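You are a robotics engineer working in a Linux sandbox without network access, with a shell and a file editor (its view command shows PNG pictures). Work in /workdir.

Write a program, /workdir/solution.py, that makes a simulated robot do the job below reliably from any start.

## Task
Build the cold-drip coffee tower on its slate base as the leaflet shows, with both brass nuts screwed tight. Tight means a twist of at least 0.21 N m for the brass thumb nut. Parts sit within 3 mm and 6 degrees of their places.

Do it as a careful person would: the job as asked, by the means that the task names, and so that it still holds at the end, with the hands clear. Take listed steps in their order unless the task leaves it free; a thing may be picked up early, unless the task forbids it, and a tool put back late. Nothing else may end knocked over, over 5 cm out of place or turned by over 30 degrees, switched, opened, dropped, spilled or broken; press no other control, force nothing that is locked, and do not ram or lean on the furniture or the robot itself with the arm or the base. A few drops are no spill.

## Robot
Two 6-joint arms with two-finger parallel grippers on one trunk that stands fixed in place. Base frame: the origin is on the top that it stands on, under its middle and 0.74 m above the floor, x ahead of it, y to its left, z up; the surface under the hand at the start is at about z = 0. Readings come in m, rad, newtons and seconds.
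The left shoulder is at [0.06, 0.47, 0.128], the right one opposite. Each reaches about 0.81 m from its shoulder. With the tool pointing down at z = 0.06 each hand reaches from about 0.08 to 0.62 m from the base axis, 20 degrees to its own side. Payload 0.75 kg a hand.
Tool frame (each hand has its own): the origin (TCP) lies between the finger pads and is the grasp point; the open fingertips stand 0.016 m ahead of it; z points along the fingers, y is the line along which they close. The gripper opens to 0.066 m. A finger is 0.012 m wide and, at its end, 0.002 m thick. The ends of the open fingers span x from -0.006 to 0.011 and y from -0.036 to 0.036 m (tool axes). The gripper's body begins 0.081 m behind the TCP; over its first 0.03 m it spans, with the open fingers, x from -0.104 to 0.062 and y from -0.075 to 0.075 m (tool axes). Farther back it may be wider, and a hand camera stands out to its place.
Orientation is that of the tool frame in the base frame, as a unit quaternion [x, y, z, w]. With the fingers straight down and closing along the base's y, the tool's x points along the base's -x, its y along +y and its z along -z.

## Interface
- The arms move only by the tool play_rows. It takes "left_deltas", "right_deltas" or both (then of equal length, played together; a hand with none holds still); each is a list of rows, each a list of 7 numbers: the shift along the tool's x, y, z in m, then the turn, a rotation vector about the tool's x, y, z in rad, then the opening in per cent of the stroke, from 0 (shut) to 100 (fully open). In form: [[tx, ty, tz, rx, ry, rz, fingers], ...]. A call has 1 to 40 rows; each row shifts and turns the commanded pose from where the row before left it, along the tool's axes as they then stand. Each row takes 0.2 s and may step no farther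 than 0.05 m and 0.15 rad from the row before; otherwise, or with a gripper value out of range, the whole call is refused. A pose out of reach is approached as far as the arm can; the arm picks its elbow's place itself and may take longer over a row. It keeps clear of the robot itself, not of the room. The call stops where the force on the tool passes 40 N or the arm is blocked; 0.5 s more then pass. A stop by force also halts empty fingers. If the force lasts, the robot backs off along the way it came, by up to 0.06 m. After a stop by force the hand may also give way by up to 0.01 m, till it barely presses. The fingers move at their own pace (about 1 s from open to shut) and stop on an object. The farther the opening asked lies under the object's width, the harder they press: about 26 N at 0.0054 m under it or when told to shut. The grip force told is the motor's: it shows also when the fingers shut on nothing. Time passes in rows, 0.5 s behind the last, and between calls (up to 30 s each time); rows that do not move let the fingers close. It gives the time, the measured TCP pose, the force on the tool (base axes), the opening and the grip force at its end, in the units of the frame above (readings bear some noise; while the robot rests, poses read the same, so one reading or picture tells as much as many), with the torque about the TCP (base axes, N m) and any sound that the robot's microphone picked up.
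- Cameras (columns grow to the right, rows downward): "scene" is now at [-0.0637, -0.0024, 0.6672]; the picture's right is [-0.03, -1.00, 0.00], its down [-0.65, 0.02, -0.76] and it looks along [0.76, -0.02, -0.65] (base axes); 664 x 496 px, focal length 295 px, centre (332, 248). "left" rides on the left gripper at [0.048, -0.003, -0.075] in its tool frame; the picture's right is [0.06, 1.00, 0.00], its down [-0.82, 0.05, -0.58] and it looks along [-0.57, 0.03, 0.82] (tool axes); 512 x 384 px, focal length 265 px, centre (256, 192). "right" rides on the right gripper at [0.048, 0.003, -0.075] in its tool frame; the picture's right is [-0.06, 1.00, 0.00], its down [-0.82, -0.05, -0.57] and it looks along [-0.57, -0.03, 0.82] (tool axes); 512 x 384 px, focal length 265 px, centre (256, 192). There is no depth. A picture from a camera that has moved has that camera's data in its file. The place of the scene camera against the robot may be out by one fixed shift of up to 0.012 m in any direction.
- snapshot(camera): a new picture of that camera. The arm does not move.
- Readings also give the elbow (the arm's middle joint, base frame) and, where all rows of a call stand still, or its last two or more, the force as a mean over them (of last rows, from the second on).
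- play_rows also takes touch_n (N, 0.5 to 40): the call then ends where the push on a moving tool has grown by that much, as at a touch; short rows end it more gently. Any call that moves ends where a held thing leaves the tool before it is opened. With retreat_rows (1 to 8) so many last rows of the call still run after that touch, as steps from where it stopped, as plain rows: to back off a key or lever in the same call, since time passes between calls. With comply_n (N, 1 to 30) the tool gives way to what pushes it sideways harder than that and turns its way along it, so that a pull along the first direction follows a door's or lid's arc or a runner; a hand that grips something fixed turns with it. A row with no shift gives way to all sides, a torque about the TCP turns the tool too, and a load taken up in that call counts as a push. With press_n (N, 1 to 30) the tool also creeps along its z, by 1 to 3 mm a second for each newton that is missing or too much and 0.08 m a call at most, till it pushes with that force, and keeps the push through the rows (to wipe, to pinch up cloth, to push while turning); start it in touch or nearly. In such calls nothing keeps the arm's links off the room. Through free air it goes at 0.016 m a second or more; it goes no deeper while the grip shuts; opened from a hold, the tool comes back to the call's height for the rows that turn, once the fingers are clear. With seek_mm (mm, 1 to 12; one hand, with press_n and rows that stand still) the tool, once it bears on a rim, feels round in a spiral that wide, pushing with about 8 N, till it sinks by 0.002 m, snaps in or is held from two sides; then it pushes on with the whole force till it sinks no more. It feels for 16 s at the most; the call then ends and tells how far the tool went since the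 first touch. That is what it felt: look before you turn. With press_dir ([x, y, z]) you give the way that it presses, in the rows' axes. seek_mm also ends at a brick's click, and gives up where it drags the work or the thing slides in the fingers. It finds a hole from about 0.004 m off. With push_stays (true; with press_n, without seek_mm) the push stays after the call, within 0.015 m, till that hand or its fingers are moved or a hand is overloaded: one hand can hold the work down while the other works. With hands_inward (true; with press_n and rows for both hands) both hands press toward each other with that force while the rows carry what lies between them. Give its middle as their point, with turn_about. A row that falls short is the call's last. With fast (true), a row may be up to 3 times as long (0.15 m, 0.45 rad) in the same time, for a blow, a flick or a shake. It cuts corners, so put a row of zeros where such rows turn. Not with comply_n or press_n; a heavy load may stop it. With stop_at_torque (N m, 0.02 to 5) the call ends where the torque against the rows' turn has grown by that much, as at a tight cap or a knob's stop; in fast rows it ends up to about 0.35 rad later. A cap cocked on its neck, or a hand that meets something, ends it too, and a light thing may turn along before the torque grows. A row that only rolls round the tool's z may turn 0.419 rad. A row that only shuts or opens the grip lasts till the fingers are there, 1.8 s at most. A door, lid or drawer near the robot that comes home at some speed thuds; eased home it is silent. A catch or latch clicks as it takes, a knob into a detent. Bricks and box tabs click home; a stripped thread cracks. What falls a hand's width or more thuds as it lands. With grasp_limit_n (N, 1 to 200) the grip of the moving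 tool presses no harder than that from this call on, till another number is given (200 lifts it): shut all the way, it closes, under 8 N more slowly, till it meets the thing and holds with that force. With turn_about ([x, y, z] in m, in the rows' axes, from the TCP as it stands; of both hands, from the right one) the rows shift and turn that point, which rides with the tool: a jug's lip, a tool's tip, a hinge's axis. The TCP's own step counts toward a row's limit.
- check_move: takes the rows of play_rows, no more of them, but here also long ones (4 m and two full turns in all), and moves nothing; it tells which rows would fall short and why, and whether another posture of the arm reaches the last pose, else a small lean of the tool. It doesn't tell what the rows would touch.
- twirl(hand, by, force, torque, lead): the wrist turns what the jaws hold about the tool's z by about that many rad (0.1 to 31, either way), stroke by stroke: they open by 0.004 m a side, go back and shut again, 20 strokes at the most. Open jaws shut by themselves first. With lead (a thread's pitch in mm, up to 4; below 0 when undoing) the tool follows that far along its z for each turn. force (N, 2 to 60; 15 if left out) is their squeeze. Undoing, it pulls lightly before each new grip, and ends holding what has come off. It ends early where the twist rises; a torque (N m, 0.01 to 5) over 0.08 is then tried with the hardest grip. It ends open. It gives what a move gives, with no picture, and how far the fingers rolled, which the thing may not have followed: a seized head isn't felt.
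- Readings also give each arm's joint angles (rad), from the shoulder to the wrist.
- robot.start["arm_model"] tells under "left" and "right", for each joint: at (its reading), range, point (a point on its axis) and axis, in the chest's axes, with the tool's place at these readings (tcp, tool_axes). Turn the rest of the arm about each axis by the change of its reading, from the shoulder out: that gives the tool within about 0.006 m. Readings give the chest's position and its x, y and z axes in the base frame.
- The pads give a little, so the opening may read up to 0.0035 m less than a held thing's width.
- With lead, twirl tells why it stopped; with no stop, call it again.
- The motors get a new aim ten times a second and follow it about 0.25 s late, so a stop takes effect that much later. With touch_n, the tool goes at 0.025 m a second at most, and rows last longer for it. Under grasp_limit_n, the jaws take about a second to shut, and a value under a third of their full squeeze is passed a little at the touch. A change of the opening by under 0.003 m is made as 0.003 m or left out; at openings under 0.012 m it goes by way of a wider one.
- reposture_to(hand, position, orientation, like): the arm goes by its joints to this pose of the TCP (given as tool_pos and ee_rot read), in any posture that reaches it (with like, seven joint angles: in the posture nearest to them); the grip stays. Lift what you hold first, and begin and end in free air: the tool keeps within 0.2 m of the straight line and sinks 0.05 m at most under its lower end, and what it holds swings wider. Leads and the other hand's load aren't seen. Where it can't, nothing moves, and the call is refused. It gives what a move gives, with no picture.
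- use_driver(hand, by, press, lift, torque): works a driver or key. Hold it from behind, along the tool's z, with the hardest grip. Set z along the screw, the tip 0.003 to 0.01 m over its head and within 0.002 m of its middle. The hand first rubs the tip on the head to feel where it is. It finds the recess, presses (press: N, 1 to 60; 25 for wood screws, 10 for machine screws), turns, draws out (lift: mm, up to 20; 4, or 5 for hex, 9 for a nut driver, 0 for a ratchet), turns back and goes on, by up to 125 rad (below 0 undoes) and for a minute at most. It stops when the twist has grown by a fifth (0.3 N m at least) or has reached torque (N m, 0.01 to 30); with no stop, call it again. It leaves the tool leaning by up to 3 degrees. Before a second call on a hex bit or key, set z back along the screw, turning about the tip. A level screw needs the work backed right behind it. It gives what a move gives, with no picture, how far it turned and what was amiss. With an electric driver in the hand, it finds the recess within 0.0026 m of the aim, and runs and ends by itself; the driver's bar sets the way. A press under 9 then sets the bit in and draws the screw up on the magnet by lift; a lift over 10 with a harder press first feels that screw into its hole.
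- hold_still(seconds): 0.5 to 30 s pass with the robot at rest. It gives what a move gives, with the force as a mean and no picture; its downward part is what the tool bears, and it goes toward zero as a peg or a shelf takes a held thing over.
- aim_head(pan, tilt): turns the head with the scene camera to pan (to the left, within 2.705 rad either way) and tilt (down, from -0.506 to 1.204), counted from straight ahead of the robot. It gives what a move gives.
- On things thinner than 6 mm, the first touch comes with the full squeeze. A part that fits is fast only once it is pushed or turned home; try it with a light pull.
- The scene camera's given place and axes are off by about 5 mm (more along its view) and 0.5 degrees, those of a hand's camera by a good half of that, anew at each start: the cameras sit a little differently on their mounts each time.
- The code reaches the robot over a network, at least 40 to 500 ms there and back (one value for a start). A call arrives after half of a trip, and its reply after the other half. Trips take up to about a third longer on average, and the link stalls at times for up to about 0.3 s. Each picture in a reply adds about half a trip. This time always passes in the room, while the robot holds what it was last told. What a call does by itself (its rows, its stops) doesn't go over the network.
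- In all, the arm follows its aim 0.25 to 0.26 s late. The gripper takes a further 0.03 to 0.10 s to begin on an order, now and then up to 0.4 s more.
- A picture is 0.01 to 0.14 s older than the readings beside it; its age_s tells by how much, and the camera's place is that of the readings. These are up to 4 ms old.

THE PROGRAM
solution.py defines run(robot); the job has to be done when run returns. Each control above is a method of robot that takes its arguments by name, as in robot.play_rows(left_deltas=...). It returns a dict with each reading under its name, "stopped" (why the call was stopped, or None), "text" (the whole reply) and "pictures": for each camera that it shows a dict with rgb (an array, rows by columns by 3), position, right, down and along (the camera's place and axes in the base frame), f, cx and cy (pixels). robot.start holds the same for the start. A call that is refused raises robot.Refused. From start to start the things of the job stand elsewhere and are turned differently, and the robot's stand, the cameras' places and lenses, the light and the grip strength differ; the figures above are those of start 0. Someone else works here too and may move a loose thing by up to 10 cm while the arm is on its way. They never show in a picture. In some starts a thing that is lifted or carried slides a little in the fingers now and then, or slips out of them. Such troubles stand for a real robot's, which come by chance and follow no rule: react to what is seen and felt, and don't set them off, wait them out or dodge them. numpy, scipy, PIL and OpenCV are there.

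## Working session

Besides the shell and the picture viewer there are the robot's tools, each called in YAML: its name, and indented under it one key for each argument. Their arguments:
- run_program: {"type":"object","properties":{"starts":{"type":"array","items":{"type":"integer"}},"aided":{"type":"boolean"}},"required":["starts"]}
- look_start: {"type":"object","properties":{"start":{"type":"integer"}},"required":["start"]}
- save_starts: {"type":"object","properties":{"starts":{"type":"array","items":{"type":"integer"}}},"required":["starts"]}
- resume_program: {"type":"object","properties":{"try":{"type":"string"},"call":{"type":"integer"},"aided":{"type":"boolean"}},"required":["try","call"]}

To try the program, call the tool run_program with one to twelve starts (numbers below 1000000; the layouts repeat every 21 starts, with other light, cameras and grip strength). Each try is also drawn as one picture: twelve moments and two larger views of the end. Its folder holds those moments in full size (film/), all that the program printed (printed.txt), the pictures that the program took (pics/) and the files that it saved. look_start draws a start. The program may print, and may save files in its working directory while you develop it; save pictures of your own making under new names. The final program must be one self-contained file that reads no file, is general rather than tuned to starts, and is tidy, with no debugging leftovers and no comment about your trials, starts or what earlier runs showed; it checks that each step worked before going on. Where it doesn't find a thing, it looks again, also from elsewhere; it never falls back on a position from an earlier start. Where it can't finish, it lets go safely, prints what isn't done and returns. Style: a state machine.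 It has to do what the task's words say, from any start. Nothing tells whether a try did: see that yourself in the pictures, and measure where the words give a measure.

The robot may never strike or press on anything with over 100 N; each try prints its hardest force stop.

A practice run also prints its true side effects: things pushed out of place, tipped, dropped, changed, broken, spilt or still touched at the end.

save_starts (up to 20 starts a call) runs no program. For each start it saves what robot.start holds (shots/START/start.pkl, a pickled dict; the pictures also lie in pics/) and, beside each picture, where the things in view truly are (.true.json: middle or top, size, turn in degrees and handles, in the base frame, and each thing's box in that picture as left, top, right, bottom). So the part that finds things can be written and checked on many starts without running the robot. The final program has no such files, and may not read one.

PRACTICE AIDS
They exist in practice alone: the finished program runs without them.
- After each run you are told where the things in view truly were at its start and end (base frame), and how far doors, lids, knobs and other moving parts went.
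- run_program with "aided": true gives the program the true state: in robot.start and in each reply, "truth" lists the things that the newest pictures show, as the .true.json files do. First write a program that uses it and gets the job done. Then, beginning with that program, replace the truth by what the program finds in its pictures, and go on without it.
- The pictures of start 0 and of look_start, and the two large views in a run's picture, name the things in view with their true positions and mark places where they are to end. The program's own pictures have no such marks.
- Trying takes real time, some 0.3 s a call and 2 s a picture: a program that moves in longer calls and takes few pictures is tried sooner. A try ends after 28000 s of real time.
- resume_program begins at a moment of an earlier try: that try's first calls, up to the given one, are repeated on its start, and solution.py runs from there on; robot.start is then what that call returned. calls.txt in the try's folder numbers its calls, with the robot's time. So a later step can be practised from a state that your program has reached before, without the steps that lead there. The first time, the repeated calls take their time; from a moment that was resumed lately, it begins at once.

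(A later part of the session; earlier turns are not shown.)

View /workdir/runs/002_start1/pics/000_scene.png

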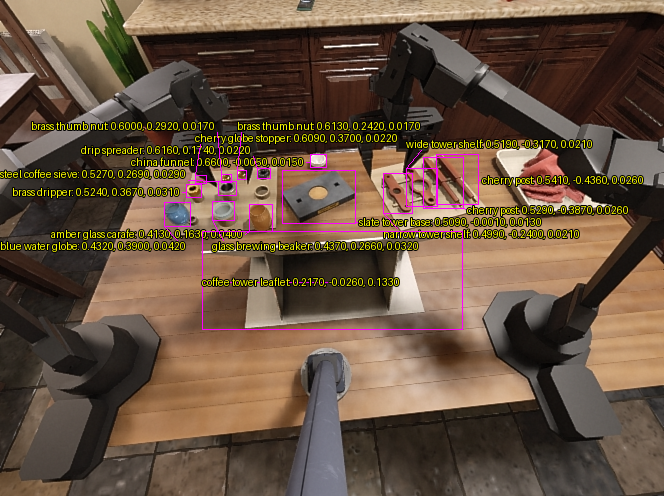

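```bash
cd /workdir && cat > tab.py <<'E'
import json,glob,pickle,collections
allr=collections.defaultdict(list)
for s in range(20):
    th={}
    for c in ['scene','left','right']:
        for t in json.load(open(f'shots/{s}/pics/000_{c}.true.json'))['things']:
            th[(t['name'],tuple(t['centre']))]=t
    for k,t in th.items():
        allr[k[0]].append((s,t['centre'],t['yaw'],t['tilt'],t['size'],t['foot_top_z'],{a:b for a,b in t.items() if a not in('name','centre','yaw','tilt','size','foot_top_z','box')}))
for n,l in allr.items():
    print(n)
    for r in l: print('  ',*r)
for s in range(20):
    d=pickle.load(open(f'shots/{s}/start.pkl','rb'))
    print(s,d['left_tool_pos'],d['right_tool_pos'],d['text'].split('\n')[-1],d['pictures']['scene']['position'],d['pictures']['scene']['f'],d['pictures']['left']['f'],d['pictures']['right']['f'],d['arm_model']['left']['point'][0])
E
python3 tab.py; python3 -c "
import cv2,scipy,numpy,PIL;print(cv2.__version__,scipy.__version__,numpy.__version__,PIL.__version__)
import importlib
for m in ['torch','sklearn','matplotlib','mujoco','numba','skimage']:
    try: importlib.import_module(m);print(m)
    except Exception as e: print('no',m)
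"; which gcc g++ cc
```

```text
slate tower base
   0 [0.469, -0.029, 0.013] 146.0 0 [0.19, 0.12, 0.027] [0.0, 0.027] {}
   1 [0.509, -0.001, 0.013] -63.0 0 [0.19, 0.12, 0.027] [0.0, 0.027] {}
   2 [0.443, -0.109, 0.013] 95.0 0 [0.19, 0.12, 0.027] [0.0, 0.027] {}
   3 [0.587, 0.032, 0.013] -21.0 0 [0.19, 0.12, 0.027] [0.0, 0.027] {}
   4 [0.55, -0.033, 0.013] -114.0 0 [0.19, 0.12, 0.027] [0.0, 0.027] {}
   5 [0.5, 0.047, 0.013] -164.0 0 [0.19, 0.12, 0.027] [0.0, 0.027] {}
   6 [0.503, 0.037, 0.013] 106.0 0 [0.19, 0.12, 0.027] [0.0, 0.027] {}
   7 [0.503, -0.029, 0.013] -16.0 0 [0.19, 0.12, 0.027] [0.0, 0.027] {}
   8 [0.56, -0.015, 0.013] 25.0 0 [0.19, 0.12, 0.027] [0.0, 0.027] {}
   9 [0.493, -0.021, 0.013] -162.0 0 [0.19, 0.12, 0.027] [0.0, 0.027] {}
   10 [0.496, 0.002, 0.013] 76.0 0 [0.19, 0.12, 0.027] [0.0, 0.027] {}
   11 [0.556, 0.135, 0.013] 163.0 0 [0.19, 0.12, 0.027] [0.0, 0.027] {}
   12 [0.501, 0.051, 0.013] -66.0 0 [0.19, 0.12, 0.027] [0.0, 0.027] {}
   13 [0.575, 0.001, 0.013] 173.0 0 [0.19, 0.12, 0.027] [0.0, 0.027] {}
   14 [0.5, 0.067, 0.013] 99.0 0 [0.19, 0.12, 0.027] [0.0, 0.027] {}
   15 [0.456, 0.063, 0.013] -175.0 0 [0.19, 0.12, 0.027] [0.0, 0.027] {}
   16 [0.534, -0.029, 0.013] -150.0 0 [0.19, 0.12, 0.027] [0.0, 0.027] {}
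   17 [0.565, 0.029, 0.013] -23.0 0 [0.19, 0.12, 0.027] [0.0, 0.027] {}
   18 [0.555, -0.052, 0.013] -20.0 0 [0.19, 0.12, 0.027] [0.0, 0.027] {}
   19 [0.485, -0.042, 0.013] 161.0 0 [0.19, 0.12, 0.027] [0.0, 0.027] {}
cherry post
   0 [0.479, -0.411, 0.026] 93.0 90 [0.02, 0.02, 0.222] [0.016, 0.036] {}
   0 [0.477, -0.361, 0.026] 93.0 90 [0.02, 0.02, 0.222] [0.016, 0.036] {}
   1 [0.541, -0.436, 0.026] 104.0 90 [0.02, 0.02, 0.222] [0.016, 0.036] {}
   1 [0.529, -0.387, 0.026] 104.0 90 [0.02, 0.02, 0.222] [0.016, 0.036] {}
   2 [0.402, -0.525, 0.026] 88.0 90 [0.02, 0.02, 0.222] [0.016, 0.036] {}
   2 [0.403, -0.475, 0.026] 88.0 90 [0.02, 0.02, 0.222] [0.016, 0.036] {}
   3 [0.611, -0.379, 0.026] 115.0 90 [0.02, 0.02, 0.222] [0.016, 0.036] {}
   3 [0.59, -0.334, 0.026] 115.0 90 [0.02, 0.02, 0.222] [0.016, 0.036] {}
   4 [0.464, -0.417, 0.026] 86.0 90 [0.02, 0.02, 0.222] [0.016, 0.036] {}
   4 [0.468, -0.367, 0.026] 86.0 90 [0.02, 0.02, 0.222] [0.016, 0.036] {}
   5 [0.442, -0.348, 0.026] 79.0 90 [0.02, 0.02, 0.222] [0.016, 0.036] {}
   5 [0.451, -0.298, 0.026] 79.0 90 [0.02, 0.02, 0.222] [0.016, 0.036] {}
   6 [0.535, -0.37, 0.026] 82.0 90 [0.02, 0.02, 0.222] [0.016, 0.036] {}
   6 [0.542, -0.32, 0.026] 82.0 90 [0.02, 0.02, 0.222] [0.016, 0.036] {}
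   7 [0.505, -0.408, 0.026] 93.0 90 [0.02, 0.02, 0.222] [0.016, 0.036] {}
   7 [0.502, -0.358, 0.026] 93.0 90 [0.02, 0.02, 0.222] [0.016, 0.036] {}
   8 [0.495, -0.386, 0.026] 102.0 90 [0.02, 0.02, 0.222] [0.016, 0.036] {}
   8 [0.485, -0.337, 0.026] 102.0 90 [0.02, 0.02, 0.222] [0.016, 0.036] {}
   9 [0.502, -0.411, 0.026] 86.0 90 [0.02, 0.02, 0.222] [0.016, 0.036] {}
   9 [0.505, -0.361, 0.026] 86.0 90 [0.02, 0.02, 0.222] [0.016, 0.036] {}
   10 [0.563, -0.433, 0.026] 103.0 90 [0.02, 0.02, 0.222] [0.016, 0.036] {}
   10 [0.552, -0.385, 0.026] 103.0 90 [0.02, 0.02, 0.222] [0.016, 0.036] {}
   11 [0.558, -0.316, 0.026] 107.0 90 [0.02, 0.02, 0.222] [0.016, 0.036] {}
   11 [0.543, -0.269, 0.026] 107.0 90 [0.02, 0.02, 0.222] [0.016, 0.036] {}
   12 [0.45, -0.327, 0.026] 89.0 90 [0.02, 0.02, 0.222] [0.016, 0.036] {}
   12 [0.452, -0.277, 0.026] 89.0 90 [0.02, 0.02, 0.222] [0.016, 0.036] {}
   13 [0.551, -0.359, 0.026] 98.0 90 [0.02, 0.02, 0.222] [0.016, 0.036] {}
   13 [0.543, -0.31, 0.026] 98.0 90 [0.02, 0.02, 0.222] [0.016, 0.036] {}
   14 [0.5, -0.378, 0.026] 98.0 90 [0.02, 0.02, 0.222] [0.016, 0.036] {}
   14 [0.493, -0.328, 0.026] 98.0 90 [0.02, 0.02, 0.222] [0.016, 0.036] {}
   15 [0.604, -0.335, 0.026] 105.0 90 [0.02, 0.02, 0.222] [0.016, 0.036] {}
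   15 [0.591, -0.287, 0.026] 105.0 90 [0.02, 0.02, 0.222] [0.016, 0.036] {}
   16 [0.543, -0.393, 0.026] 90.0 90 [0.02, 0.02, 0.222] [0.016, 0.036] {}
   16 [0.543, -0.343, 0.026] 90.0 90 [0.02, 0.02, 0.222] [0.016, 0.036] {}
   17 [0.521, -0.408, 0.026] 89.0 90 [0.02, 0.02, 0.222] [0.016, 0.036] {}
   17 [0.521, -0.358, 0.026] 89.0 90 [0.02, 0.02, 0.222] [0.016, 0.036] {}
   18 [0.541, -0.429, 0.026] 98.0 90 [0.02, 0.02, 0.222] [0.016, 0.036] {}
   18 [0.534, -0.38, 0.026] 98.0 90 [0.02, 0.02, 0.222] [0.016, 0.036] {}
   19 [0.504, -0.423, 0.026] 108.0 90 [0.02, 0.02, 0.222] [0.016, 0.036] {}
   19 [0.488, -0.375, 0.026] 108.0 90 [0.02, 0.02, 0.222] [0.016, 0.036] {}
wide tower shelf
   0 [0.48, -0.291, 0.021] -177.0 0 [0.162, 0.066, 0.01] [0.016, 0.026] {}
   1 [0.519, -0.317, 0.021] -166.0 0 [0.162, 0.066, 0.01] [0.016, 0.026] {}
   2 [0.412, -0.405, 0.021] 178.0 0 [0.162, 0.066, 0.01] [0.016, 0.026] {}
   3 [0.566, -0.268, 0.021] -155.0 0 [0.162, 0.066, 0.01] [0.016, 0.026] {}
   4 [0.48, -0.297, 0.021] 176.0 0 [0.162, 0.066, 0.01] [0.016, 0.026] {}
   5 [0.471, -0.231, 0.021] 169.0 0 [0.162, 0.066, 0.01] [0.016, 0.026] {}
   6 [0.558, -0.252, 0.021] 172.0 0 [0.162, 0.066, 0.01] [0.016, 0.026] {}
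   7 [0.505, -0.288, 0.021] -177.0 0 [0.162, 0.066, 0.01] [0.016, 0.026] {}
   8 [0.477, -0.267, 0.021] -168.0 0 [0.162, 0.066, 0.01] [0.016, 0.026] {}
   9 [0.516, -0.292, 0.021] 176.0 0 [0.162, 0.066, 0.01] [0.016, 0.026] {}
   10 [0.543, -0.315, 0.021] -167.0 0 [0.162, 0.066, 0.01] [0.016, 0.026] {}
   11 [0.53, -0.199, 0.021] -163.0 0 [0.162, 0.066, 0.01] [0.016, 0.026] {}
   12 [0.46, -0.207, 0.021] 179.0 0 [0.162, 0.066, 0.01] [0.016, 0.026] {}
   13 [0.54, -0.24, 0.021] -172.0 0 [0.162, 0.066, 0.01] [0.016, 0.026] {}
   14 [0.49, -0.258, 0.021] -172.0 0 [0.162, 0.066, 0.01] [0.016, 0.026] {}
   15 [0.58, -0.217, 0.021] -165.0 0 [0.162, 0.066, 0.01] [0.016, 0.026] {}
   16 [0.55, -0.273, 0.021] 180.0 0 [0.162, 0.066, 0.01] [0.016, 0.026] {}
   17 [0.529, -0.288, 0.021] 179.0 0 [0.162, 0.066, 0.01] [0.016, 0.026] {}
   18 [0.531, -0.309, 0.021] -172.0 0 [0.162, 0.066, 0.01] [0.016, 0.026] {}
   19 [0.473, -0.306, 0.021] -162.0 0 [0.162, 0.066, 0.01] [0.016, 0.026] {}
narrow tower shelf
   0 [0.475, -0.211, 0.021] -177.0 0 [0.162, 0.046, 0.01] [0.016, 0.026] {}
   1 [0.499, -0.24, 0.021] -166.0 0 [0.162, 0.046, 0.01] [0.016, 0.026] {}
   2 [0.415, -0.325, 0.021] 178.0 0 [0.162, 0.046, 0.01] [0.016, 0.026] {}
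   3 [0.532, -0.196, 0.021] -155.0 0 [0.162, 0.046, 0.01] [0.016, 0.026] {}
   4 [0.486, -0.218, 0.021] 176.0 0 [0.162, 0.046, 0.01] [0.016, 0.026] {}
   5 [0.486, -0.152, 0.021] 169.0 0 [0.162, 0.046, 0.01] [0.016, 0.026] {}
   6 [0.568, -0.172, 0.021] 172.0 0 [0.162, 0.046, 0.01] [0.016, 0.026] {}
   7 [0.501, -0.208, 0.021] -177.0 0 [0.162, 0.046, 0.01] [0.016, 0.026] {}
   8 [0.461, -0.189, 0.021] -168.0 0 [0.162, 0.046, 0.01] [0.016, 0.026] {}
   9 [0.521, -0.212, 0.021] 176.0 0 [0.162, 0.046, 0.01] [0.016, 0.026] {}
   10 [0.526, -0.237, 0.021] -167.0 0 [0.162, 0.046, 0.01] [0.016, 0.026] {}
   11 [0.507, -0.123, 0.021] -163.0 0 [0.162, 0.046, 0.01] [0.016, 0.026] {}
   12 [0.462, -0.127, 0.021] 179.0 0 [0.162, 0.046, 0.01] [0.016, 0.026] {}
   13 [0.529, -0.16, 0.021] -172.0 0 [0.162, 0.046, 0.01] [0.016, 0.026] {}
   14 [0.479, -0.179, 0.021] -172.0 0 [0.162, 0.046, 0.01] [0.016, 0.026] {}
   15 [0.56, -0.14, 0.021] -165.0 0 [0.162, 0.046, 0.01] [0.016, 0.026] {}
   16 [0.551, -0.193, 0.021] 180.0 0 [0.162, 0.046, 0.01] [0.016, 0.026] {}
   17 [0.53, -0.208, 0.021] 179.0 0 [0.162, 0.046, 0.01] [0.016, 0.026] {}
   18 [0.519, -0.23, 0.021] -172.0 0 [0.162, 0.046, 0.01] [0.016, 0.026] {}
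   19 [0.448, -0.23, 0.021] -162.0 0 [0.162, 0.046, 0.01] [0.016, 0.026] {}
amber glass carafe
   0 [0.41, 0.149, 0.04] 92.0 0 [0.056, 0.056, 0.063] [0.008, 0.071] {}
   1 [0.413, 0.163, 0.04] -106.0 0 [0.056, 0.056, 0.063] [0.008, 0.071] {}
   2 [0.361, 0.094, 0.036] -23.0 12 [0.056, 0.056, 0.063] [-0.002, 0.074] {}
   3 [0.428, 0.181, 0.04] 99.0 0 [0.056, 0.056, 0.063] [0.008, 0.071] {}
   4 [0.429, 0.153, 0.04] 88.0 0 [0.056, 0.056, 0.063] [0.008, 0.071] {}
   5 [0.326, 0.199, 0.032] -154.0 0 [0.056, 0.056, 0.063] [0.0, 0.063] {}
   6 [0.368, 0.175, 0.04] 68.0 0 [0.056, 0.056, 0.063] [0.008, 0.071] {}
   7 [0.401, 0.127, 0.04] -24.0 0 [0.056, 0.056, 0.063] [0.008, 0.071] {}
   8 [0.339, 0.21, 0.04] 32.0 0 [0.056, 0.056, 0.063] [0.008, 0.071] {}
   9 [0.406, 0.165, 0.04] -115.0 0 [0.056, 0.056, 0.063] [0.008, 0.071] {}
   10 [0.349, 0.262, 0.036] 108.0 11 [0.056, 0.056, 0.063] [-0.001, 0.073] {}
   11 [0.341, 0.237, 0.038] 128.0 16 [0.056, 0.056, 0.063] [-0.003, 0.079] {}
   12 [0.4, 0.281, 0.04] -166.0 0 [0.056, 0.056, 0.063] [0.008, 0.071] {}
   13 [0.426, 0.216, 0.04] -162.0 0 [0.056, 0.056, 0.063] [0.008, 0.071] {}
   14 [0.348, 0.226, 0.037] 81.0 16 [0.056, 0.056, 0.063] [-0.002, 0.077] {}
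   15 [0.303, 0.155, 0.034] 73.0 6 [0.056, 0.056, 0.063] [-0.001, 0.07] {}
   16 [0.455, 0.117, 0.04] 30.0 0 [0.056, 0.056, 0.063] [0.008, 0.071] {}
   17 [0.222, 0.427, 0.032] 146.0 0 [0.056, 0.056, 0.063] [0.0, 0.063] {}
   18 [0.38, 0.15, 0.04] 27.0 0 [0.056, 0.056, 0.063] [0.008, 0.071] {}
   19 [0.397, 0.122, 0.04] -77.0 0 [0.056, 0.056, 0.063] [0.008, 0.071] {}
china funnel
   0 [0.5, 0.151, 0.024] 92.0 0 [0.052, 0.052, 0.03] [0.009, 0.039] {}
   1 [0.66, -0.005, 0.015] 147.0 0 [0.052, 0.052, 0.03] [0.0, 0.03] {}
   2 [0.513, 0.07, 0.024] 80.0 0 [0.052, 0.052, 0.03] [0.009, 0.039] {}
   3 [0.517, 0.195, 0.024] 99.0 0 [0.052, 0.052, 0.03] [0.009, 0.039] {}
   4 [0.519, 0.151, 0.024] 88.0 0 [0.052, 0.052, 0.03] [0.009, 0.039] {}
   5 [0.493, 0.22, 0.024] 89.0 0 [0.052, 0.052, 0.03] [0.009, 0.039] {}
   6 [0.635, 0.023, 0.015] 39.0 0 [0.052, 0.052, 0.03] [0.0, 0.03] {}
   7 [0.659, -0.001, 0.015] 85.0 0 [0.052, 0.052, 0.03] [0.0, 0.03] {}
   8 [0.476, 0.183, 0.024] 97.0 0 [0.052, 0.052, 0.03] [0.009, 0.039] {}
   9 [0.548, 0.191, 0.023] -175.0 0 [0.052, 0.052, 0.03] [0.008, 0.038] {}
   10 [0.646, 0.077, 0.015] 135.0 0 [0.052, 0.052, 0.03] [0.0, 0.03] {}
   11 [0.48, 0.29, 0.024] 100.0 0 [0.052, 0.052, 0.03] [0.009, 0.039] {}
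   12 [0.516, 0.232, 0.024] 90.0 0 [0.052, 0.052, 0.03] [0.009, 0.039] {}
   13 [0.527, 0.208, 0.024] 97.0 0 [0.052, 0.052, 0.03] [0.009, 0.039] {}
   14 [0.624, 0.073, 0.015] -152.0 0 [0.052, 0.052, 0.03] [0.0, 0.03] {}
   15 [0.4, 0.207, 0.023] -88.0 0 [0.052, 0.052, 0.03] [0.008, 0.038] {}
   16 [0.55, 0.157, 0.024] 93.0 0 [0.052, 0.052, 0.03] [0.009, 0.039] {}
   17 [0.51, 0.191, 0.024] 90.0 0 [0.052, 0.052, 0.03] [0.009, 0.039] {}
   18 [0.506, 0.143, 0.024] 92.0 0 [0.052, 0.052, 0.03] [0.009, 0.039] {}
   19 [0.492, 0.149, 0.024] 92.0 0 [0.052, 0.052, 0.03] [0.009, 0.039] {}
glass brewing beaker
   0 [0.407, 0.247, 0.032] 92.0 0 [0.058, 0.058, 0.046] [0.009, 0.055] {}
   1 [0.437, 0.266, 0.032] 92.0 0 [0.058, 0.058, 0.046] [0.009, 0.055] {}
   2 [0.32, 0.293, 0.023] -40.0 0 [0.058, 0.058, 0.046] [0.0, 0.046] {}
   3 [0.412, 0.277, 0.032] 99.0 0 [0.058, 0.058, 0.046] [0.009, 0.055] {}
   4 [0.432, 0.251, 0.032] 88.0 0 [0.058, 0.058, 0.046] [0.009, 0.055] {}
   5 [0.323, 0.293, 0.026] -91.0 79 [0.058, 0.058, 0.046] [-0.013, 0.065] {}
   6 [0.36, 0.308, 0.032] 102.0 0 [0.058, 0.058, 0.046] [0.009, 0.055] {}
   7 [0.44, 0.259, 0.032] 90.0 0 [0.058, 0.058, 0.046] [0.009, 0.055] {}
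   8 [0.282, 0.37, 0.023] 170.0 0 [0.058, 0.058, 0.046] [0.0, 0.046] {}
   9 [0.389, 0.286, 0.032] 97.0 0 [0.058, 0.058, 0.046] [0.009, 0.055] {}
   10 [0.268, 0.37, 0.023] 27.0 0 [0.058, 0.058, 0.046] [0.0, 0.046] {}
   11 [0.287, 0.335, 0.027] -79.0 79 [0.058, 0.058, 0.046] [-0.014, 0.067] {}
   12 [0.242, 0.466, 0.023] -176.0 0 [0.058, 0.058, 0.046] [0.0, 0.046] {}
   13 [0.426, 0.294, 0.032] 97.0 0 [0.058, 0.058, 0.046] [0.009, 0.055] {}
   14 [0.397, 0.322, 0.032] 95.0 0 [0.058, 0.058, 0.046] [0.009, 0.055] {}
   15 [0.257, 0.275, 0.023] 13.0 0 [0.058, 0.058, 0.046] [0.0, 0.046] {}
   16 [0.386, 0.244, 0.023] -95.0 0 [0.058, 0.058, 0.046] [0.0, 0.046] {}
   17 [0.42, 0.29, 0.032] 90.0 0 [0.058, 0.058, 0.046] [0.009, 0.055] {}
   18 [0.294, 0.337, 0.023] 167.0 0 [0.058, 0.058, 0.046] [0.0, 0.046] {}
   19 [0.399, 0.244, 0.032] 92.0 0 [0.058, 0.058, 0.046] [0.009, 0.055] {}
steel coffee sieve
   0 [0.497, 0.249, 0.029] 92.0 0 [0.05, 0.05, 0.04] [0.009, 0.049] {}
   1 [0.527, 0.269, 0.029] 92.0 0 [0.05, 0.05, 0.04] [0.009, 0.049] {}
   2 [0.53, 0.167, 0.029] 80.0 0 [0.05, 0.05, 0.04] [0.009, 0.049] {}
   3 [0.374, 0.442, 0.02] -164.0 0 [0.05, 0.05, 0.04] [0.0, 0.04] {}
   4 [0.594, 0.425, 0.02] 78.0 0 [0.05, 0.05, 0.04] [0.0, 0.04] {}
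   5 [0.495, 0.318, 0.029] 89.0 0 [0.05, 0.05, 0.04] [0.009, 0.049] {}
   6 [0.448, 0.327, 0.029] 102.0 0 [0.05, 0.05, 0.04] [0.009, 0.049] {}
   7 [0.53, 0.26, 0.029] 90.0 0 [0.05, 0.05, 0.04] [0.009, 0.049] {}
   8 [0.465, 0.28, 0.029] 97.0 0 [0.05, 0.05, 0.04] [0.009, 0.049] {}
   9 [0.478, 0.297, 0.029] 97.0 0 [0.05, 0.05, 0.04] [0.009, 0.049] {}
   10 [0.506, 0.277, 0.029] 95.0 0 [0.05, 0.05, 0.04] [0.009, 0.049] {}
   11 [0.463, 0.386, 0.029] 100.0 0 [0.05, 0.05, 0.04] [0.009, 0.049] {}
   12 [0.656, 0.467, 0.024] -56.0 17 [0.05, 0.05, 0.04] [-0.005, 0.054] {}
   13 [0.515, 0.305, 0.029] 97.0 0 [0.05, 0.05, 0.04] [0.009, 0.049] {}
   14 [0.574, 0.316, 0.028] 96.0 0 [0.05, 0.05, 0.04] [0.008, 0.048] {}
   15 [0.436, 0.318, 0.029] 103.0 0 [0.05, 0.05, 0.04] [0.009, 0.049] {}
   16 [0.467, 0.426, 0.02] 148.0 0 [0.05, 0.05, 0.04] [0.0, 0.04] {}
   17 [0.556, 0.463, 0.02] -89.0 0 [0.05, 0.05, 0.04] [0.0, 0.04] {}
   18 [0.502, 0.241, 0.029] 92.0 0 [0.05, 0.05, 0.04] [0.009, 0.049] {}
   19 [0.489, 0.247, 0.029] 92.0 0 [0.05, 0.05, 0.04] [0.009, 0.049] {}
drip spreader
   0 [0.624, 0.136, 0.021] 25.0 1 [0.044, 0.044, 0.025] [0.007, 0.034] {}
   1 [0.616, 0.174, 0.022] 92.0 0 [0.044, 0.044, 0.025] [0.009, 0.034] {}
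   2 [0.597, 0.055, 0.022] 80.0 0 [0.044, 0.044, 0.025] [0.009, 0.034] {}
   3 [0.601, 0.209, 0.022] 99.0 0 [0.044, 0.044, 0.025] [0.009, 0.034] {}
   4 [0.604, 0.148, 0.022] 88.0 0 [0.044, 0.044, 0.025] [0.009, 0.034] {}
   5 [0.578, 0.218, 0.022] 89.0 0 [0.044, 0.044, 0.025] [0.009, 0.034] {}
   6 [0.552, 0.249, 0.022] 102.0 0 [0.044, 0.044, 0.025] [0.009, 0.034] {}
   7 [0.616, 0.162, 0.022] 90.0 0 [0.044, 0.044, 0.025] [0.009, 0.034] {}
   8 [0.61, 0.183, 0.018] -167.0 26 [0.044, 0.044, 0.025] [-0.004, 0.04] {}
   9 [0.628, 0.108, 0.013] 70.0 0 [0.044, 0.044, 0.025] [0.0, 0.025] {}
   10 [0.6, 0.187, 0.022] 95.0 0 [0.044, 0.044, 0.025] [0.009, 0.034] {}
   11 [0.564, 0.305, 0.022] 100.0 0 [0.044, 0.044, 0.025] [0.009, 0.034] {}
   12 [0.641, 0.037, 0.013] -179.0 0 [0.044, 0.044, 0.025] [0.0, 0.025] {}
   13 [0.646, 0.234, 0.021] 89.0 3 [0.044, 0.044, 0.025] [0.007, 0.035] {}
   14 [0.58, 0.24, 0.022] 95.0 0 [0.044, 0.044, 0.025] [0.009, 0.034] {}
   15 [0.54, 0.241, 0.022] 103.0 0 [0.044, 0.044, 0.025] [0.009, 0.034] {}
   16 [0.686, 0.153, 0.017] -131.0 22 [0.044, 0.044, 0.025] [-0.006, 0.041] {}
   17 [0.645, 0.184, 0.017] -2.0 23 [0.044, 0.044, 0.025] [-0.003, 0.038] {}
   18 [0.635, 0.09, 0.013] -159.0 2 [0.044, 0.044, 0.025] [0.0, 0.026] {}
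   19 [0.609, 0.102, 0.018] -123.0 26 [0.044, 0.044, 0.025] [-0.007, 0.042] {}
brass dripper
   0 [0.494, 0.347, 0.031] 92.0 0 [0.036, 0.036, 0.044] [0.009, 0.053] {}
   1 [0.524, 0.367, 0.031] 92.0 0 [0.036, 0.036, 0.044] [0.009, 0.053] {}
   2 [0.555, 0.226, 0.03] -111.0 0 [0.036, 0.036, 0.044] [0.008, 0.052] {}
   3 [0.485, 0.389, 0.031] 99.0 0 [0.036, 0.036, 0.044] [0.009, 0.053] {}
   4 [0.468, 0.319, 0.025] -68.0 90 [0.036, 0.036, 0.044] [0.0, 0.051] {}
   5 [0.497, 0.416, 0.031] 89.0 0 [0.036, 0.036, 0.044] [0.009, 0.053] {}
   6 [0.446, 0.453, 0.03] -131.0 0 [0.036, 0.036, 0.044] [0.008, 0.052] {}
   7 [0.547, 0.432, 0.013] 162.0 61 [0.036, 0.036, 0.044] [-0.019, 0.045] {}
   8 [0.453, 0.378, 0.031] 97.0 0 [0.036, 0.036, 0.044] [0.009, 0.053] {}
   9 [0.436, 0.43, 0.03] -88.0 0 [0.036, 0.036, 0.044] [0.008, 0.052] {}
   10 [0.525, 0.352, 0.03] 1.0 0 [0.036, 0.036, 0.044] [0.008, 0.052] {}
   11 [0.445, 0.483, 0.031] 100.0 0 [0.036, 0.036, 0.044] [0.009, 0.053] {}
   12 [0.504, 0.524, 0.022] 22.0 180 [0.036, 0.036, 0.044] [0.0, 0.044] {}
   13 [0.502, 0.402, 0.031] 97.0 0 [0.036, 0.036, 0.044] [0.009, 0.053] {}
   14 [0.527, 0.465, 0.025] -58.0 90 [0.036, 0.036, 0.044] [0.0, 0.051] {}
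   15 [0.413, 0.413, 0.031] 103.0 0 [0.036, 0.036, 0.044] [0.009, 0.053] {}
   16 [0.579, 0.308, 0.025] -30.0 90 [0.036, 0.036, 0.044] [0.003, 0.047] {}
   17 [0.546, 0.341, 0.025] 31.0 90 [0.036, 0.036, 0.044] [0.003, 0.047] {}
   19 [0.505, 0.313, 0.03] -80.0 0 [0.036, 0.036, 0.044] [0.008, 0.052] {}
blue water globe
   0 [0.384, 0.379, 0.042] -147.0 0 [0.056, 0.056, 0.068] [0.008, 0.076] {}
   1 [0.432, 0.39, 0.042] -73.0 3 [0.056, 0.056, 0.068] [0.007, 0.078] {}
   2 [0.49, 0.29, 0.042] -101.0 0 [0.056, 0.056, 0.068] [0.008, 0.076] {}
   3 [0.453, 0.329, 0.035] -131.0 90 [0.056, 0.056, 0.068] [0.001, 0.069] {}
   4 [0.405, 0.339, 0.042] 126.0 0 [0.056, 0.056, 0.068] [0.008, 0.076] {}
   5 [0.389, 0.484, 0.027] 47.0 70 [0.056, 0.056, 0.068] [-0.022, 0.076] {}
   6 [0.343, 0.444, 0.042] -26.0 0 [0.056, 0.056, 0.068] [0.008, 0.076] {}
   7 [0.449, 0.387, 0.042] 42.0 0 [0.056, 0.056, 0.068] [0.008, 0.076] {}
   8 [0.389, 0.431, 0.028] 165.0 70 [0.056, 0.056, 0.068] [-0.016, 0.071] {}
   9 [0.377, 0.383, 0.043] 97.0 0 [0.056, 0.056, 0.068] [0.009, 0.077] {}
   10 [0.459, 0.34, 0.042] 1.0 0 [0.056, 0.056, 0.068] [0.008, 0.076] {}
   11 [0.326, 0.475, 0.042] 171.0 0 [0.056, 0.056, 0.068] [0.008, 0.076] {}
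   12 [0.426, 0.428, 0.043] 90.0 0 [0.056, 0.056, 0.068] [0.009, 0.077] {}
   13 [0.413, 0.391, 0.043] 97.0 0 [0.056, 0.056, 0.068] [0.009, 0.077] {}
   14 [0.388, 0.42, 0.043] 95.0 0 [0.056, 0.056, 0.068] [0.009, 0.077] {}
   15 [0.305, 0.449, 0.028] -167.0 68 [0.056, 0.056, 0.068] [-0.016, 0.073] {}
   16 [0.481, 0.329, 0.042] 179.0 0 [0.056, 0.056, 0.068] [0.008, 0.076] {}
   17 [0.42, 0.388, 0.043] 90.0 0 [0.056, 0.056, 0.068] [0.009, 0.077] {}
   18 [0.407, 0.336, 0.043] 94.0 0 [0.056, 0.056, 0.068] [0.009, 0.077] {}
   19 [0.396, 0.342, 0.043] 92.0 0 [0.056, 0.056, 0.068] [0.009, 0.077] {}
cherry globe stopper
   0 [0.579, 0.35, 0.022] 92.0 0 [0.044, 0.044, 0.025] [0.009, 0.034] {}
   1 [0.609, 0.37, 0.022] 92.0 0 [0.044, 0.044, 0.025] [0.009, 0.034] {}
   2 [0.631, 0.248, 0.022] 80.0 0 [0.044, 0.044, 0.025] [0.009, 0.034] {}
   3 [0.568, 0.403, 0.022] 99.0 0 [0.044, 0.044, 0.025] [0.009, 0.034] {}
   4 [0.61, 0.344, 0.022] 88.0 0 [0.044, 0.044, 0.025] [0.009, 0.034] {}
   5 [0.582, 0.414, 0.022] 89.0 0 [0.044, 0.044, 0.025] [0.009, 0.034] {}
   6 [0.511, 0.44, 0.022] 102.0 0 [0.044, 0.044, 0.025] [0.009, 0.034] {}
   7 [0.614, 0.358, 0.022] 90.0 0 [0.044, 0.044, 0.025] [0.009, 0.034] {}
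   8 [0.538, 0.387, 0.022] 97.0 0 [0.044, 0.044, 0.025] [0.009, 0.034] {}
   9 [0.512, 0.429, 0.021] -93.0 0 [0.044, 0.044, 0.025] [0.008, 0.033] {}
   10 [0.582, 0.382, 0.022] 95.0 0 [0.044, 0.044, 0.025] [0.009, 0.034] {}
   11 [0.529, 0.498, 0.022] 100.0 0 [0.044, 0.044, 0.025] [0.009, 0.034] {}
   12 [0.575, 0.462, 0.021] 170.0 2 [0.044, 0.044, 0.025] [0.007, 0.034] {}
   13 [0.587, 0.413, 0.022] 97.0 0 [0.044, 0.044, 0.025] [0.009, 0.034] {}
   14 [0.563, 0.435, 0.022] 95.0 0 [0.044, 0.044, 0.025] [0.009, 0.034] {}
   15 [0.496, 0.432, 0.022] 103.0 0 [0.044, 0.044, 0.025] [0.009, 0.034] {}
   16 [0.625, 0.357, 0.022] 93.0 0 [0.044, 0.044, 0.025] [0.009, 0.034] {}
   17 [0.595, 0.387, 0.022] 90.0 0 [0.044, 0.044, 0.025] [0.009, 0.034] {}
   18 [0.583, 0.343, 0.022] 92.0 0 [0.044, 0.044, 0.025] [0.009, 0.034] {}
   19 [0.571, 0.347, 0.022] 92.0 0 [0.044, 0.044, 0.025] [0.009, 0.034] {}
brass thumb nut
   0 [0.583, 0.222, 0.017] 92.0 0 [0.028, 0.028, 0.018] [0.008, 0.027] {}
   0 [0.581, 0.282, 0.017] 92.0 0 [0.028, 0.028, 0.018] [0.008, 0.027] {}
   1 [0.613, 0.242, 0.017] 92.0 0 [0.028, 0.028, 0.018] [0.008, 0.027] {}
   1 [0.6, 0.292, 0.017] 55.0 0 [0.028, 0.028, 0.018] [0.008, 0.027] {}
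   2 [0.576, 0.323, 0.014] 162.0 90 [0.028, 0.028, 0.018] [-0.003, 0.03] {}
   2 [0.63, 0.192, 0.017] -107.0 0 [0.028, 0.028, 0.018] [0.008, 0.027] {}
   3 [0.589, 0.276, 0.017] 99.0 0 [0.028, 0.028, 0.018] [0.008, 0.027] {}
   3 [0.586, 0.326, 0.017] -44.0 0 [0.028, 0.028, 0.018] [0.008, 0.027] {}
   4 [0.606, 0.216, 0.017] 88.0 0 [0.028, 0.028, 0.018] [0.008, 0.027] {}
   4 [0.608, 0.276, 0.017] 88.0 0 [0.028, 0.028, 0.018] [0.008, 0.027] {}
   5 [0.632, 0.282, 0.01] -173.0 8 [0.028, 0.028, 0.018] [-0.001, 0.022] {}
   5 [0.58, 0.346, 0.017] 89.0 0 [0.028, 0.028, 0.018] [0.008, 0.027] {}
   6 [0.537, 0.315, 0.017] 102.0 0 [0.028, 0.028, 0.018] [0.008, 0.027] {}
   6 [0.331, 0.365, 0.017] -119.0 0 [0.028, 0.028, 0.018] [0.008, 0.027] {}
   7 [0.673, 0.273, 0.009] -153.0 0 [0.028, 0.028, 0.018] [0.0, 0.019] {}
   7 [0.601, 0.306, 0.017] 81.0 0 [0.028, 0.028, 0.018] [0.008, 0.027] {}
   8 [0.553, 0.26, 0.017] 97.0 0 [0.028, 0.028, 0.018] [0.008, 0.027] {}
   8 [0.546, 0.32, 0.017] 97.0 0 [0.028, 0.028, 0.018] [0.008, 0.027] {}
   9 [0.598, 0.239, 0.017] 21.0 0 [0.028, 0.028, 0.018] [0.008, 0.027] {}
   9 [0.443, 0.37, 0.017] 156.0 0 [0.028, 0.028, 0.018] [0.008, 0.027] {}
   10 [0.579, 0.457, 0.009] -110.0 0 [0.028, 0.028, 0.018] [0.0, 0.019] {}
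   10 [0.588, 0.314, 0.017] 95.0 0 [0.028, 0.028, 0.018] [0.008, 0.027] {}
   11 [0.601, 0.454, 0.014] -81.0 90 [0.028, 0.028, 0.018] [-0.003, 0.03] {}
   11 [0.396, 0.464, 0.017] 46.0 0 [0.028, 0.028, 0.018] [0.008, 0.027] {}
   12 [0.58, 0.313, 0.017] 4.0 0 [0.028, 0.028, 0.018] [0.008, 0.027] {}
   12 [0.558, 0.358, 0.017] 93.0 0 [0.028, 0.028, 0.018] [0.008, 0.027] {}
   13 [0.649, 0.39, 0.009] 37.0 0 [0.028, 0.028, 0.018] [0.0, 0.019] {}
   13 [0.576, 0.326, 0.017] -43.0 0 [0.028, 0.028, 0.018] [0.008, 0.027] {}
   14 [0.414, 0.49, 0.009] -91.0 0 [0.028, 0.028, 0.018] [0.0, 0.019] {}
   14 [0.502, 0.373, 0.017] 45.0 0 [0.028, 0.028, 0.018] [0.008, 0.027] {}
   15 [0.516, 0.507, 0.009] 152.0 0 [0.028, 0.028, 0.018] [0.0, 0.019] {}
   15 [0.512, 0.366, 0.017] 103.0 0 [0.028, 0.028, 0.018] [0.008, 0.027] {}
   16 [0.681, 0.3, 0.01] 63.0 8 [0.028, 0.028, 0.018] [-0.002, 0.022] {}
   16 [0.628, 0.289, 0.017] 93.0 0 [0.028, 0.028, 0.018] [0.008, 0.027] {}
   17 [0.473, 0.459, 0.009] 78.0 0 [0.028, 0.028, 0.018] [0.0, 0.019] {}
   17 [0.595, 0.319, 0.017] 90.0 0 [0.028, 0.028, 0.018] [0.008, 0.027] {}
   18 [0.646, 0.194, 0.014] 95.0 88 [0.028, 0.028, 0.018] [-0.004, 0.031] {}
   18 [0.586, 0.275, 0.017] 92.0 0 [0.028, 0.028, 0.018] [0.008, 0.027] {}
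   19 [0.509, 0.418, 0.009] 34.0 0 [0.028, 0.028, 0.018] [0.0, 0.019] {}
   19 [0.573, 0.28, 0.017] 92.0 0 [0.028, 0.028, 0.018] [0.008, 0.027] {}
coffee tower leaflet
   0 [0.197, -0.036, 0.133] 86.0 0 [0.42, 0.193, 0.265] [0.0, 0.265] {}
   1 [0.217, -0.026, 0.133] 92.0 0 [0.42, 0.193, 0.265] [0.0, 0.265] {}
   2 [0.157, -0.136, 0.133] 75.0 0 [0.42, 0.193, 0.265] [0.0, 0.265] {}
   3 [0.242, -0.061, 0.133] 99.0 0 [0.42, 0.193, 0.265] [0.0, 0.265] {}
   4 [0.2, 0.006, 0.133] 90.0 0 [0.42, 0.193, 0.265] [0.0, 0.265] {}
   5 [0.174, 0.056, 0.133] 89.0 0 [0.42, 0.193, 0.265] [0.0, 0.265] {}
   6 [0.198, -0.054, 0.133] 103.0 0 [0.42, 0.193, 0.265] [0.0, 0.265] {}
   7 [0.223, 0.055, 0.133] 86.0 0 [0.42, 0.193, 0.265] [0.0, 0.265] {}
   8 [0.171, 0.006, 0.133] 93.0 0 [0.42, 0.193, 0.265] [0.0, 0.265] {}
   9 [0.196, -0.018, 0.133] 95.0 0 [0.42, 0.193, 0.265] [0.0, 0.265] {}
   10 [0.217, -0.039, 0.133] 94.0 0 [0.42, 0.193, 0.265] [0.0, 0.265] {}
   11 [0.195, 0.043, 0.133] 96.0 0 [0.42, 0.193, 0.265] [0.0, 0.265] {}
   12 [0.196, 0.07, 0.133] 88.0 0 [0.42, 0.193, 0.265] [0.0, 0.265] {}
   13 [0.239, -0.002, 0.133] 97.0 0 [0.42, 0.193, 0.265] [0.0, 0.265] {}
   14 [0.193, 0.029, 0.133] 90.0 0 [0.42, 0.193, 0.265] [0.0, 0.265] {}
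   16 [0.238, -0.051, 0.133] 87.0 0 [0.42, 0.193, 0.265] [0.0, 0.265] {}
   17 [0.203, -0.096, 0.133] 84.0 0 [0.42, 0.193, 0.265] [0.0, 0.265] {}
   18 [0.197, -0.091, 0.133] 93.0 0 [0.42, 0.193, 0.265] [0.0, 0.265] {}
   19 [0.184, -0.022, 0.133] 92.0 0 [0.42, 0.193, 0.265] [0.0, 0.265] {}
tower glassware board
   15 [0.431, 0.316, 0.021] 103.0 0 [0.28, 0.26, 0.041] [0.0, 0.041] {}
tower frame board
   18 [0.533, -0.324, 0.008] 98.0 0 [0.28, 0.26, 0.016] [0.0, 0.016] {}
0 [0.3723, 0.1866, 0.219] [0.2809, -0.0631, 0.26] head pan, tilt: [-0.026, 0.709] [-0.0637 -0.0024  0.6672] 295.3 264.7 264.7 [0.06, 0.47, -0.048]
1 [0.3735, 0.185, 0.2193] [0.3248, -0.137, 0.2673] head pan, tilt: [-0.066, 0.993] [-0.0817 -0.0053  0.6422] 273.2 264.7 264.7 [0.06, 0.47, -0.048]
2 [0.3374, 0.1013, 0.2479] [0.3099, -0.1677, 0.2436] head pan, tilt: [-0.182, 0.988] [-0.0823 -0.0143  0.6427] 256.2 264.7 264.7 [0.06, 0.47, -0.048]
3 [0.3587, 0.2131, 0.2197] [0.3487, -0.0531, 0.2181] head pan, tilt: [0.11, 0.946] [-0.0785  0.009   0.6461] 275.0 264.7 264.7 [0.06, 0.47, -0.048]
4 [0.3034, 0.7395, 0.2139] [0.324, -0.1386, 0.2195] head pan, tilt: [0.023, 0.866] [-0.0726  0.002   0.6528] 260.0 264.7 264.7 [0.06, 0.47, -0.048]
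5 [0.295, 0.1947, 0.2781] [0.3447, -0.0732, 0.2183] head pan, tilt: [0.129, 0.775] [-0.0679  0.0119  0.6609] 345.2 264.7 264.7 [0.06, 0.47, -0.048]
6 [0.365, 0.2021, 0.2184] [0.3341, -0.1108, 0.2175] head pan, tilt: [0.106, 0.717] [-0.0645  0.0102  0.6665] 269.2 264.7 264.7 [0.06, 0.47, -0.048]
7 [0.371, 0.1899, 0.2195] [0.3307, -0.1213, 0.2528] head pan, tilt: [0.084, 0.841] [-0.0714  0.0074  0.6549] 278.9 264.7 264.7 [0.06, 0.47, -0.048]
8 [0.2989, 0.1883, 0.2897] [0.3291, -0.1246, 0.2188] head pan, tilt: [-0.014, 0.74] [-0.0652 -0.0012  0.6643] 291.7 264.7 264.7 [0.06, 0.47, -0.048]
9 [0.3093, 0.1707, 0.2684] [0.3443, -0.0758, 0.2181] head pan, tilt: [-0.086, 0.723] [-0.0647 -0.0082  0.666 ] 266.1 264.7 264.7 [0.06, 0.47, -0.048]
10 [0.3172, 0.155, 0.2677] [0.3396, -0.0952, 0.2413] head pan, tilt: [0.094, 0.883] [-0.0741  0.0081  0.6514] 317.9 264.7 264.7 [0.06, 0.47, -0.048]
11 [0.4176, 0.3603, 0.2197] [0.2873, -0.0307, 0.2462] head pan, tilt: [0.124, 0.824] [-0.0706  0.0112  0.6565] 247.5 264.7 264.7 [0.06, 0.47, -0.048]
12 [0.298, 0.1893, 0.2692] [0.3413, -0.0882, 0.2186] head pan, tilt: [0.243, 1.056] [-0.0884  0.0177  0.6374] 250.8 264.7 264.7 [0.06, 0.47, -0.048]
13 [0.2784, 0.7616, 0.2658] [0.3459, -0.0702, 0.2181] head pan, tilt: [-0.024, 0.775] [-0.0671 -0.0024  0.661 ] 310.5 264.7 264.7 [0.06, 0.47, -0.048]
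14 [0.2729, 0.7628, 0.2689] [0.3444, -0.0743, 0.2173] head pan, tilt: [0.113, 0.941] [-0.0781  0.0094  0.6464] 274.9 264.7 264.7 [0.06, 0.47, -0.048]
15 [0.3503, 0.2271, 0.2397] [0.3804, -0.6406, 0.208] head pan, tilt: [0.202, 0.843] [-0.073   0.018   0.6548] 327.7 264.7 264.7 [0.06, 0.47, -0.048]
16 [0.3666, 0.198, 0.2194] [0.2747, -0.0887, 0.2752] head pan, tilt: [-0.021, 0.894] [-0.0744 -0.0018  0.6504] 272.4 264.7 264.7 [0.06, 0.47, -0.048]
17 [0.361, 0.2087, 0.2194] [0.3329, -0.1164, 0.2486] head pan, tilt: [0.115, 0.874] [-0.0738  0.0099  0.652 ] 315.4 264.7 264.7 [0.06, 0.47, -0.048]
18 [0.3131, 0.7301, 0.2125] [0.3218, -0.1448, 0.2537] head pan, tilt: [0.0, 0.887] [-7.390e-02  1.000e-04  6.511e-01] 260.3 264.7 264.7 [0.06, 0.47, -0.048]
19 [0.3588, 0.2128, 0.2191] [0.3405, -0.0894, 0.2185] head pan, tilt: [-0.094, 0.859] [-0.0725 -0.0083  0.6533] 256.8 264.7 264.7 [0.06, 0.47, -0.048]
4.12.0 1.16.1 2.3.5 12.3.0
no torch
no sklearn
no matplotlib
mujoco
no numba
no skimagewhich: no gcc in (/usr/local/sbin:/usr/local/bin:/usr/sbin:/usr/bin:/sbin:/bin)
which: no g++ in (/usr/local/sbin:/usr/local/bin:/usr/sbin:/usr/bin:/sbin:/bin)
which: no cc in (/usr/local/sbin:/usr/local/bin:/usr/sbin:/usr/bin:/sbin:/bin)
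```

```bash
cd /workdir && cat > solution.py <<'E'
import numpy as np, os, sys, time
from scipy.spatial.transform import Rotation as Rot
from PIL import Image

def pose(r,h):
    return np.array(r[h+'_tool_pos']), Rot.from_quat(r[h+'_ee_rot']).as_matrix()
def rows(p0,R0,p1,R1,g,step=0.04,astep=0.14):
    rv=Rot.from_matrix(R0.T@R1).as_rotvec()
    n=int(max(1,np.ceil(np.linalg.norm(p1-p0)/step),np.ceil(np.linalg.norm(rv)/astep)))
    out=[];R=R0
    for i in range(n):
        out.append(list(R.T@(p1-p0)/n)+list(rv/n)+[g]); R=R@Rot.from_rotvec(rv/n).as_matrix()
    return out
DOWN=np.diag([-1.,1,-1])
def run(robot):
    print(os.getcwd(), os.listdir('.'), os.path.exists('/workdir/tab.py'), sys.version, os.cpu_count())
    print([a for a in dir(robot)])
    r=robot.start
    p,R=pose(r,'right')
    def go(p1,R1):
        nonlocal p,R
        rr=rows(p,R,np.array(p1),R1,100)
        t=time.time()
        r=robot.play_rows(right_deltas=rr)
        print(time.time()-t, r['text'], list(r.keys()), list(r['pictures'].keys()))
        p,R=np.array(p1),R1
        return r
    go([0.42,-0.1,0.26],DOWN)
    Rz=lambda a:Rot.from_euler('z',a,degrees=True).as_matrix()
    Ry=lambda a:Rot.from_euler('y',a,degrees=True).as_matrix()
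    go([0.44,-0.1,0.22],Rz(90)@DOWN)
    go([0.44,-0.05,0.2],Rz(178)@DOWN)
    r=robot.snapshot(camera='right'); print(r['text'])
    go([0.40,-0.05,0.2],Ry(25)@Rz(178)@DOWN)
    r=robot.snapshot(camera='right')
    for y in [0.08,-0.04,-0.16]:
        go([0.32,y,0.18],Ry(25)@Rz(178)@DOWN)
        r=robot.snapshot(camera='right')
E
```

```text
(no output)
```

run_program:
  starts: [0]

```text
start 0: the program ran to its end; ended at 12 s after 12 calls; force stops 0; side effects: none; picture: runs/003_start0/film.png
truly, at the start (base frame, m): slate tower base middle [0.469, -0.029, 0.013], turned 146.0 degrees; cherry post middle [0.479, -0.411, 0.026], turned 93.0 degrees; cherry post middle [0.477, -0.361, 0.026], turned 93.0 degrees; wide tower shelf middle [0.48, -0.291, 0.021], turned -177.0 degrees; narrow tower shelf middle [0.475, -0.211, 0.021], turned -177.0 degrees; amber glass carafe middle [0.41, 0.149, 0.04], turned 92.0 degrees; china funnel middle [0.5, 0.151, 0.024], turned 92.0 degrees; glass brewing beaker middle [0.407, 0.247, 0.032], turned 92.0 degrees; steel coffee sieve middle [0.497, 0.249, 0.029], turned 92.0 degrees; drip spreader middle [0.624, 0.136, 0.021], turned 25.0 degrees; brass dripper middle [0.494, 0.347, 0.031], turned 92.0 degrees; blue water globe middle [0.384, 0.379, 0.042], turned -147.0 degrees; cherry globe stopper middle [0.579, 0.35, 0.022], turned 92.0 degrees; brass thumb nut middle [0.583, 0.222, 0.017], turned 92.0 degrees; brass thumb nut middle [0.581, 0.282, 0.017], turned 92.0 degrees; coffee tower leaflet middle [0.197, -0.036, 0.133], turned 86.0 degrees
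truly, at the end (base frame, m): slate tower base middle [0.469, -0.029, 0.013], turned 146.0 degrees; cherry post middle [0.479, -0.411, 0.026], turned 93.0 degrees; cherry post middle [0.477, -0.361, 0.026], turned 93.0 degrees; wide tower shelf middle [0.48, -0.291, 0.021], turned -177.0 degrees; narrow tower shelf middle [0.475, -0.211, 0.021], turned -177.0 degrees; amber glass carafe middle [0.41, 0.149, 0.04], turned 92.0 degrees; china funnel middle [0.5, 0.151, 0.024], turned 92.0 degrees; glass brewing beaker middle [0.407, 0.247, 0.032], turned 92.0 degrees; steel coffee sieve middle [0.497, 0.249, 0.029], turned 92.0 degrees; drip spreader middle [0.624, 0.136, 0.021], turned 25.0 degrees; brass dripper middle [0.494, 0.347, 0.031], turned 92.0 degrees; blue water globe middle [0.384, 0.379, 0.042], turned -147.0 degrees; cherry globe stopper middle [0.579, 0.35, 0.022], turned 92.0 degrees; brass thumb nut middle [0.583, 0.222, 0.017], turned 92.0 degrees; brass thumb nut middle [0.581, 0.282, 0.017], turned 92.0 degrees; coffee tower leaflet middle [0.197, -0.036, 0.133], turned 86.0 degrees
_ee_rot: [0.003, 1.0, 0.004, -0.006]
left_force: [2.5, -2.6, 1.2]
left_wrist_torque: [0.12, 0.09, 0.05]
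left_gripper_width: 0.0659
left_finger_force: 0.1
left_joint angles: [0.737, 0.225, 0.0, 1.309, 0.002, 1.623, 0.73]
left_elbow: [0.1529, 0.386, 0.4069]
right_tool_pos: [0.3142, -0.1314, 0.2047]
right_ee_rot: [0.923, -0.317, -0.212, -0.061]
right_force: [6.0, 5.1, 2.2]
right_wrist_torque: [-0.04, 0.14, 0.03]
right_gripper_width: 0.0659
right_finger_force: 0.1
right_joint angles: [0.73, 0.262, 0.0, 1.365, 0.431, 1.616, -1.754]
right_elbow: [0.1609, -0.3801, 0.4021]
right joints allow a turn about the tool's z of: [4.712, -1.222]
chest position: [0.0001, 0.0, 0.128]
chest axes: [[1.0, 0.0, 0.0], [0.0, 1.0, 0.0], [0.0, 0.0, 1.0]]
head pan, tilt: [-0.026, 0.709] ['stopped', 'text', 'time_s', 'left_tool_pos', 'left_ee_rot', 'left_force', 'left_wrist_torque', 'left_gripper_width', 'left_finger_force', 'left_joint angles', 'left_elbow', 'right_tool_pos', 'right_ee_rot', 'right_force', 'right_wrist_torque', 'right_gripper_width', 'right_finger_force', 'right_joint angles', 'right_elbow', "right joints allow a turn about the tool's z of", 'chest position', 'chest axes', 'head pan, tilt', 'pictures'] []
1.0237224102020264 time_s: 12.2
left_tool_pos: [0.3726, 0.1864, 0.2185]
left_ee_rot: [0.003, 1.0, 0.004, -0.006]
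left_force: [2.3, -2.3, 1.6]
left_wrist_torque: [0.1, 0.06, 0.01]
left_gripper_width: 0.0659
left_finger_force: 0.1
left_joint angles: [0.737, 0.225, 0.0, 1.309, 0.002, 1.623, 0.73]
left_elbow: [0.1529, 0.386, 0.4069]
right_tool_pos: [0.2399, -0.2312, 0.2061]
right_ee_rot: [0.922, -0.317, -0.211, -0.062]
right_force: [5.4, 3.4, 1.5]
right_wrist_torque: [-0.02, 0.2, 0.06]
right_gripper_width: 0.0659
right_finger_force: 0.0
right_joint angles: [0.648, -0.14, 0.0, 1.869, 0.422, 1.557, -1.871]
right_elbow: [0.0739, -0.46, 0.433]
right joints allow a turn about the tool's z of: [4.887, -1.047]
chest position: [0.0001, 0.0, 0.128]
chest axes: [[1.0, 0.0, 0.0], [0.0, 1.0, 0.0], [0.0, 0.0, 1.0]]
head pan, tilt: [-0.026, 0.709] ['stopped', 'text', 'time_s', 'left_tool_pos', 'left_ee_rot', 'left_force', 'left_wrist_torque', 'left_gripper_width', 'left_finger_force', 'left_joint angles', 'left_elbow', 'right_tool_pos', 'right_ee_rot', 'right_force', 'right_wrist_torque', 'right_gripper_width', 'right_finger_force', 'right_joint angles', 'right_elbow', "right joints allow a turn about the tool's z of", 'chest position', 'chest axes', 'head pan, tilt', 'pictures'] []
```

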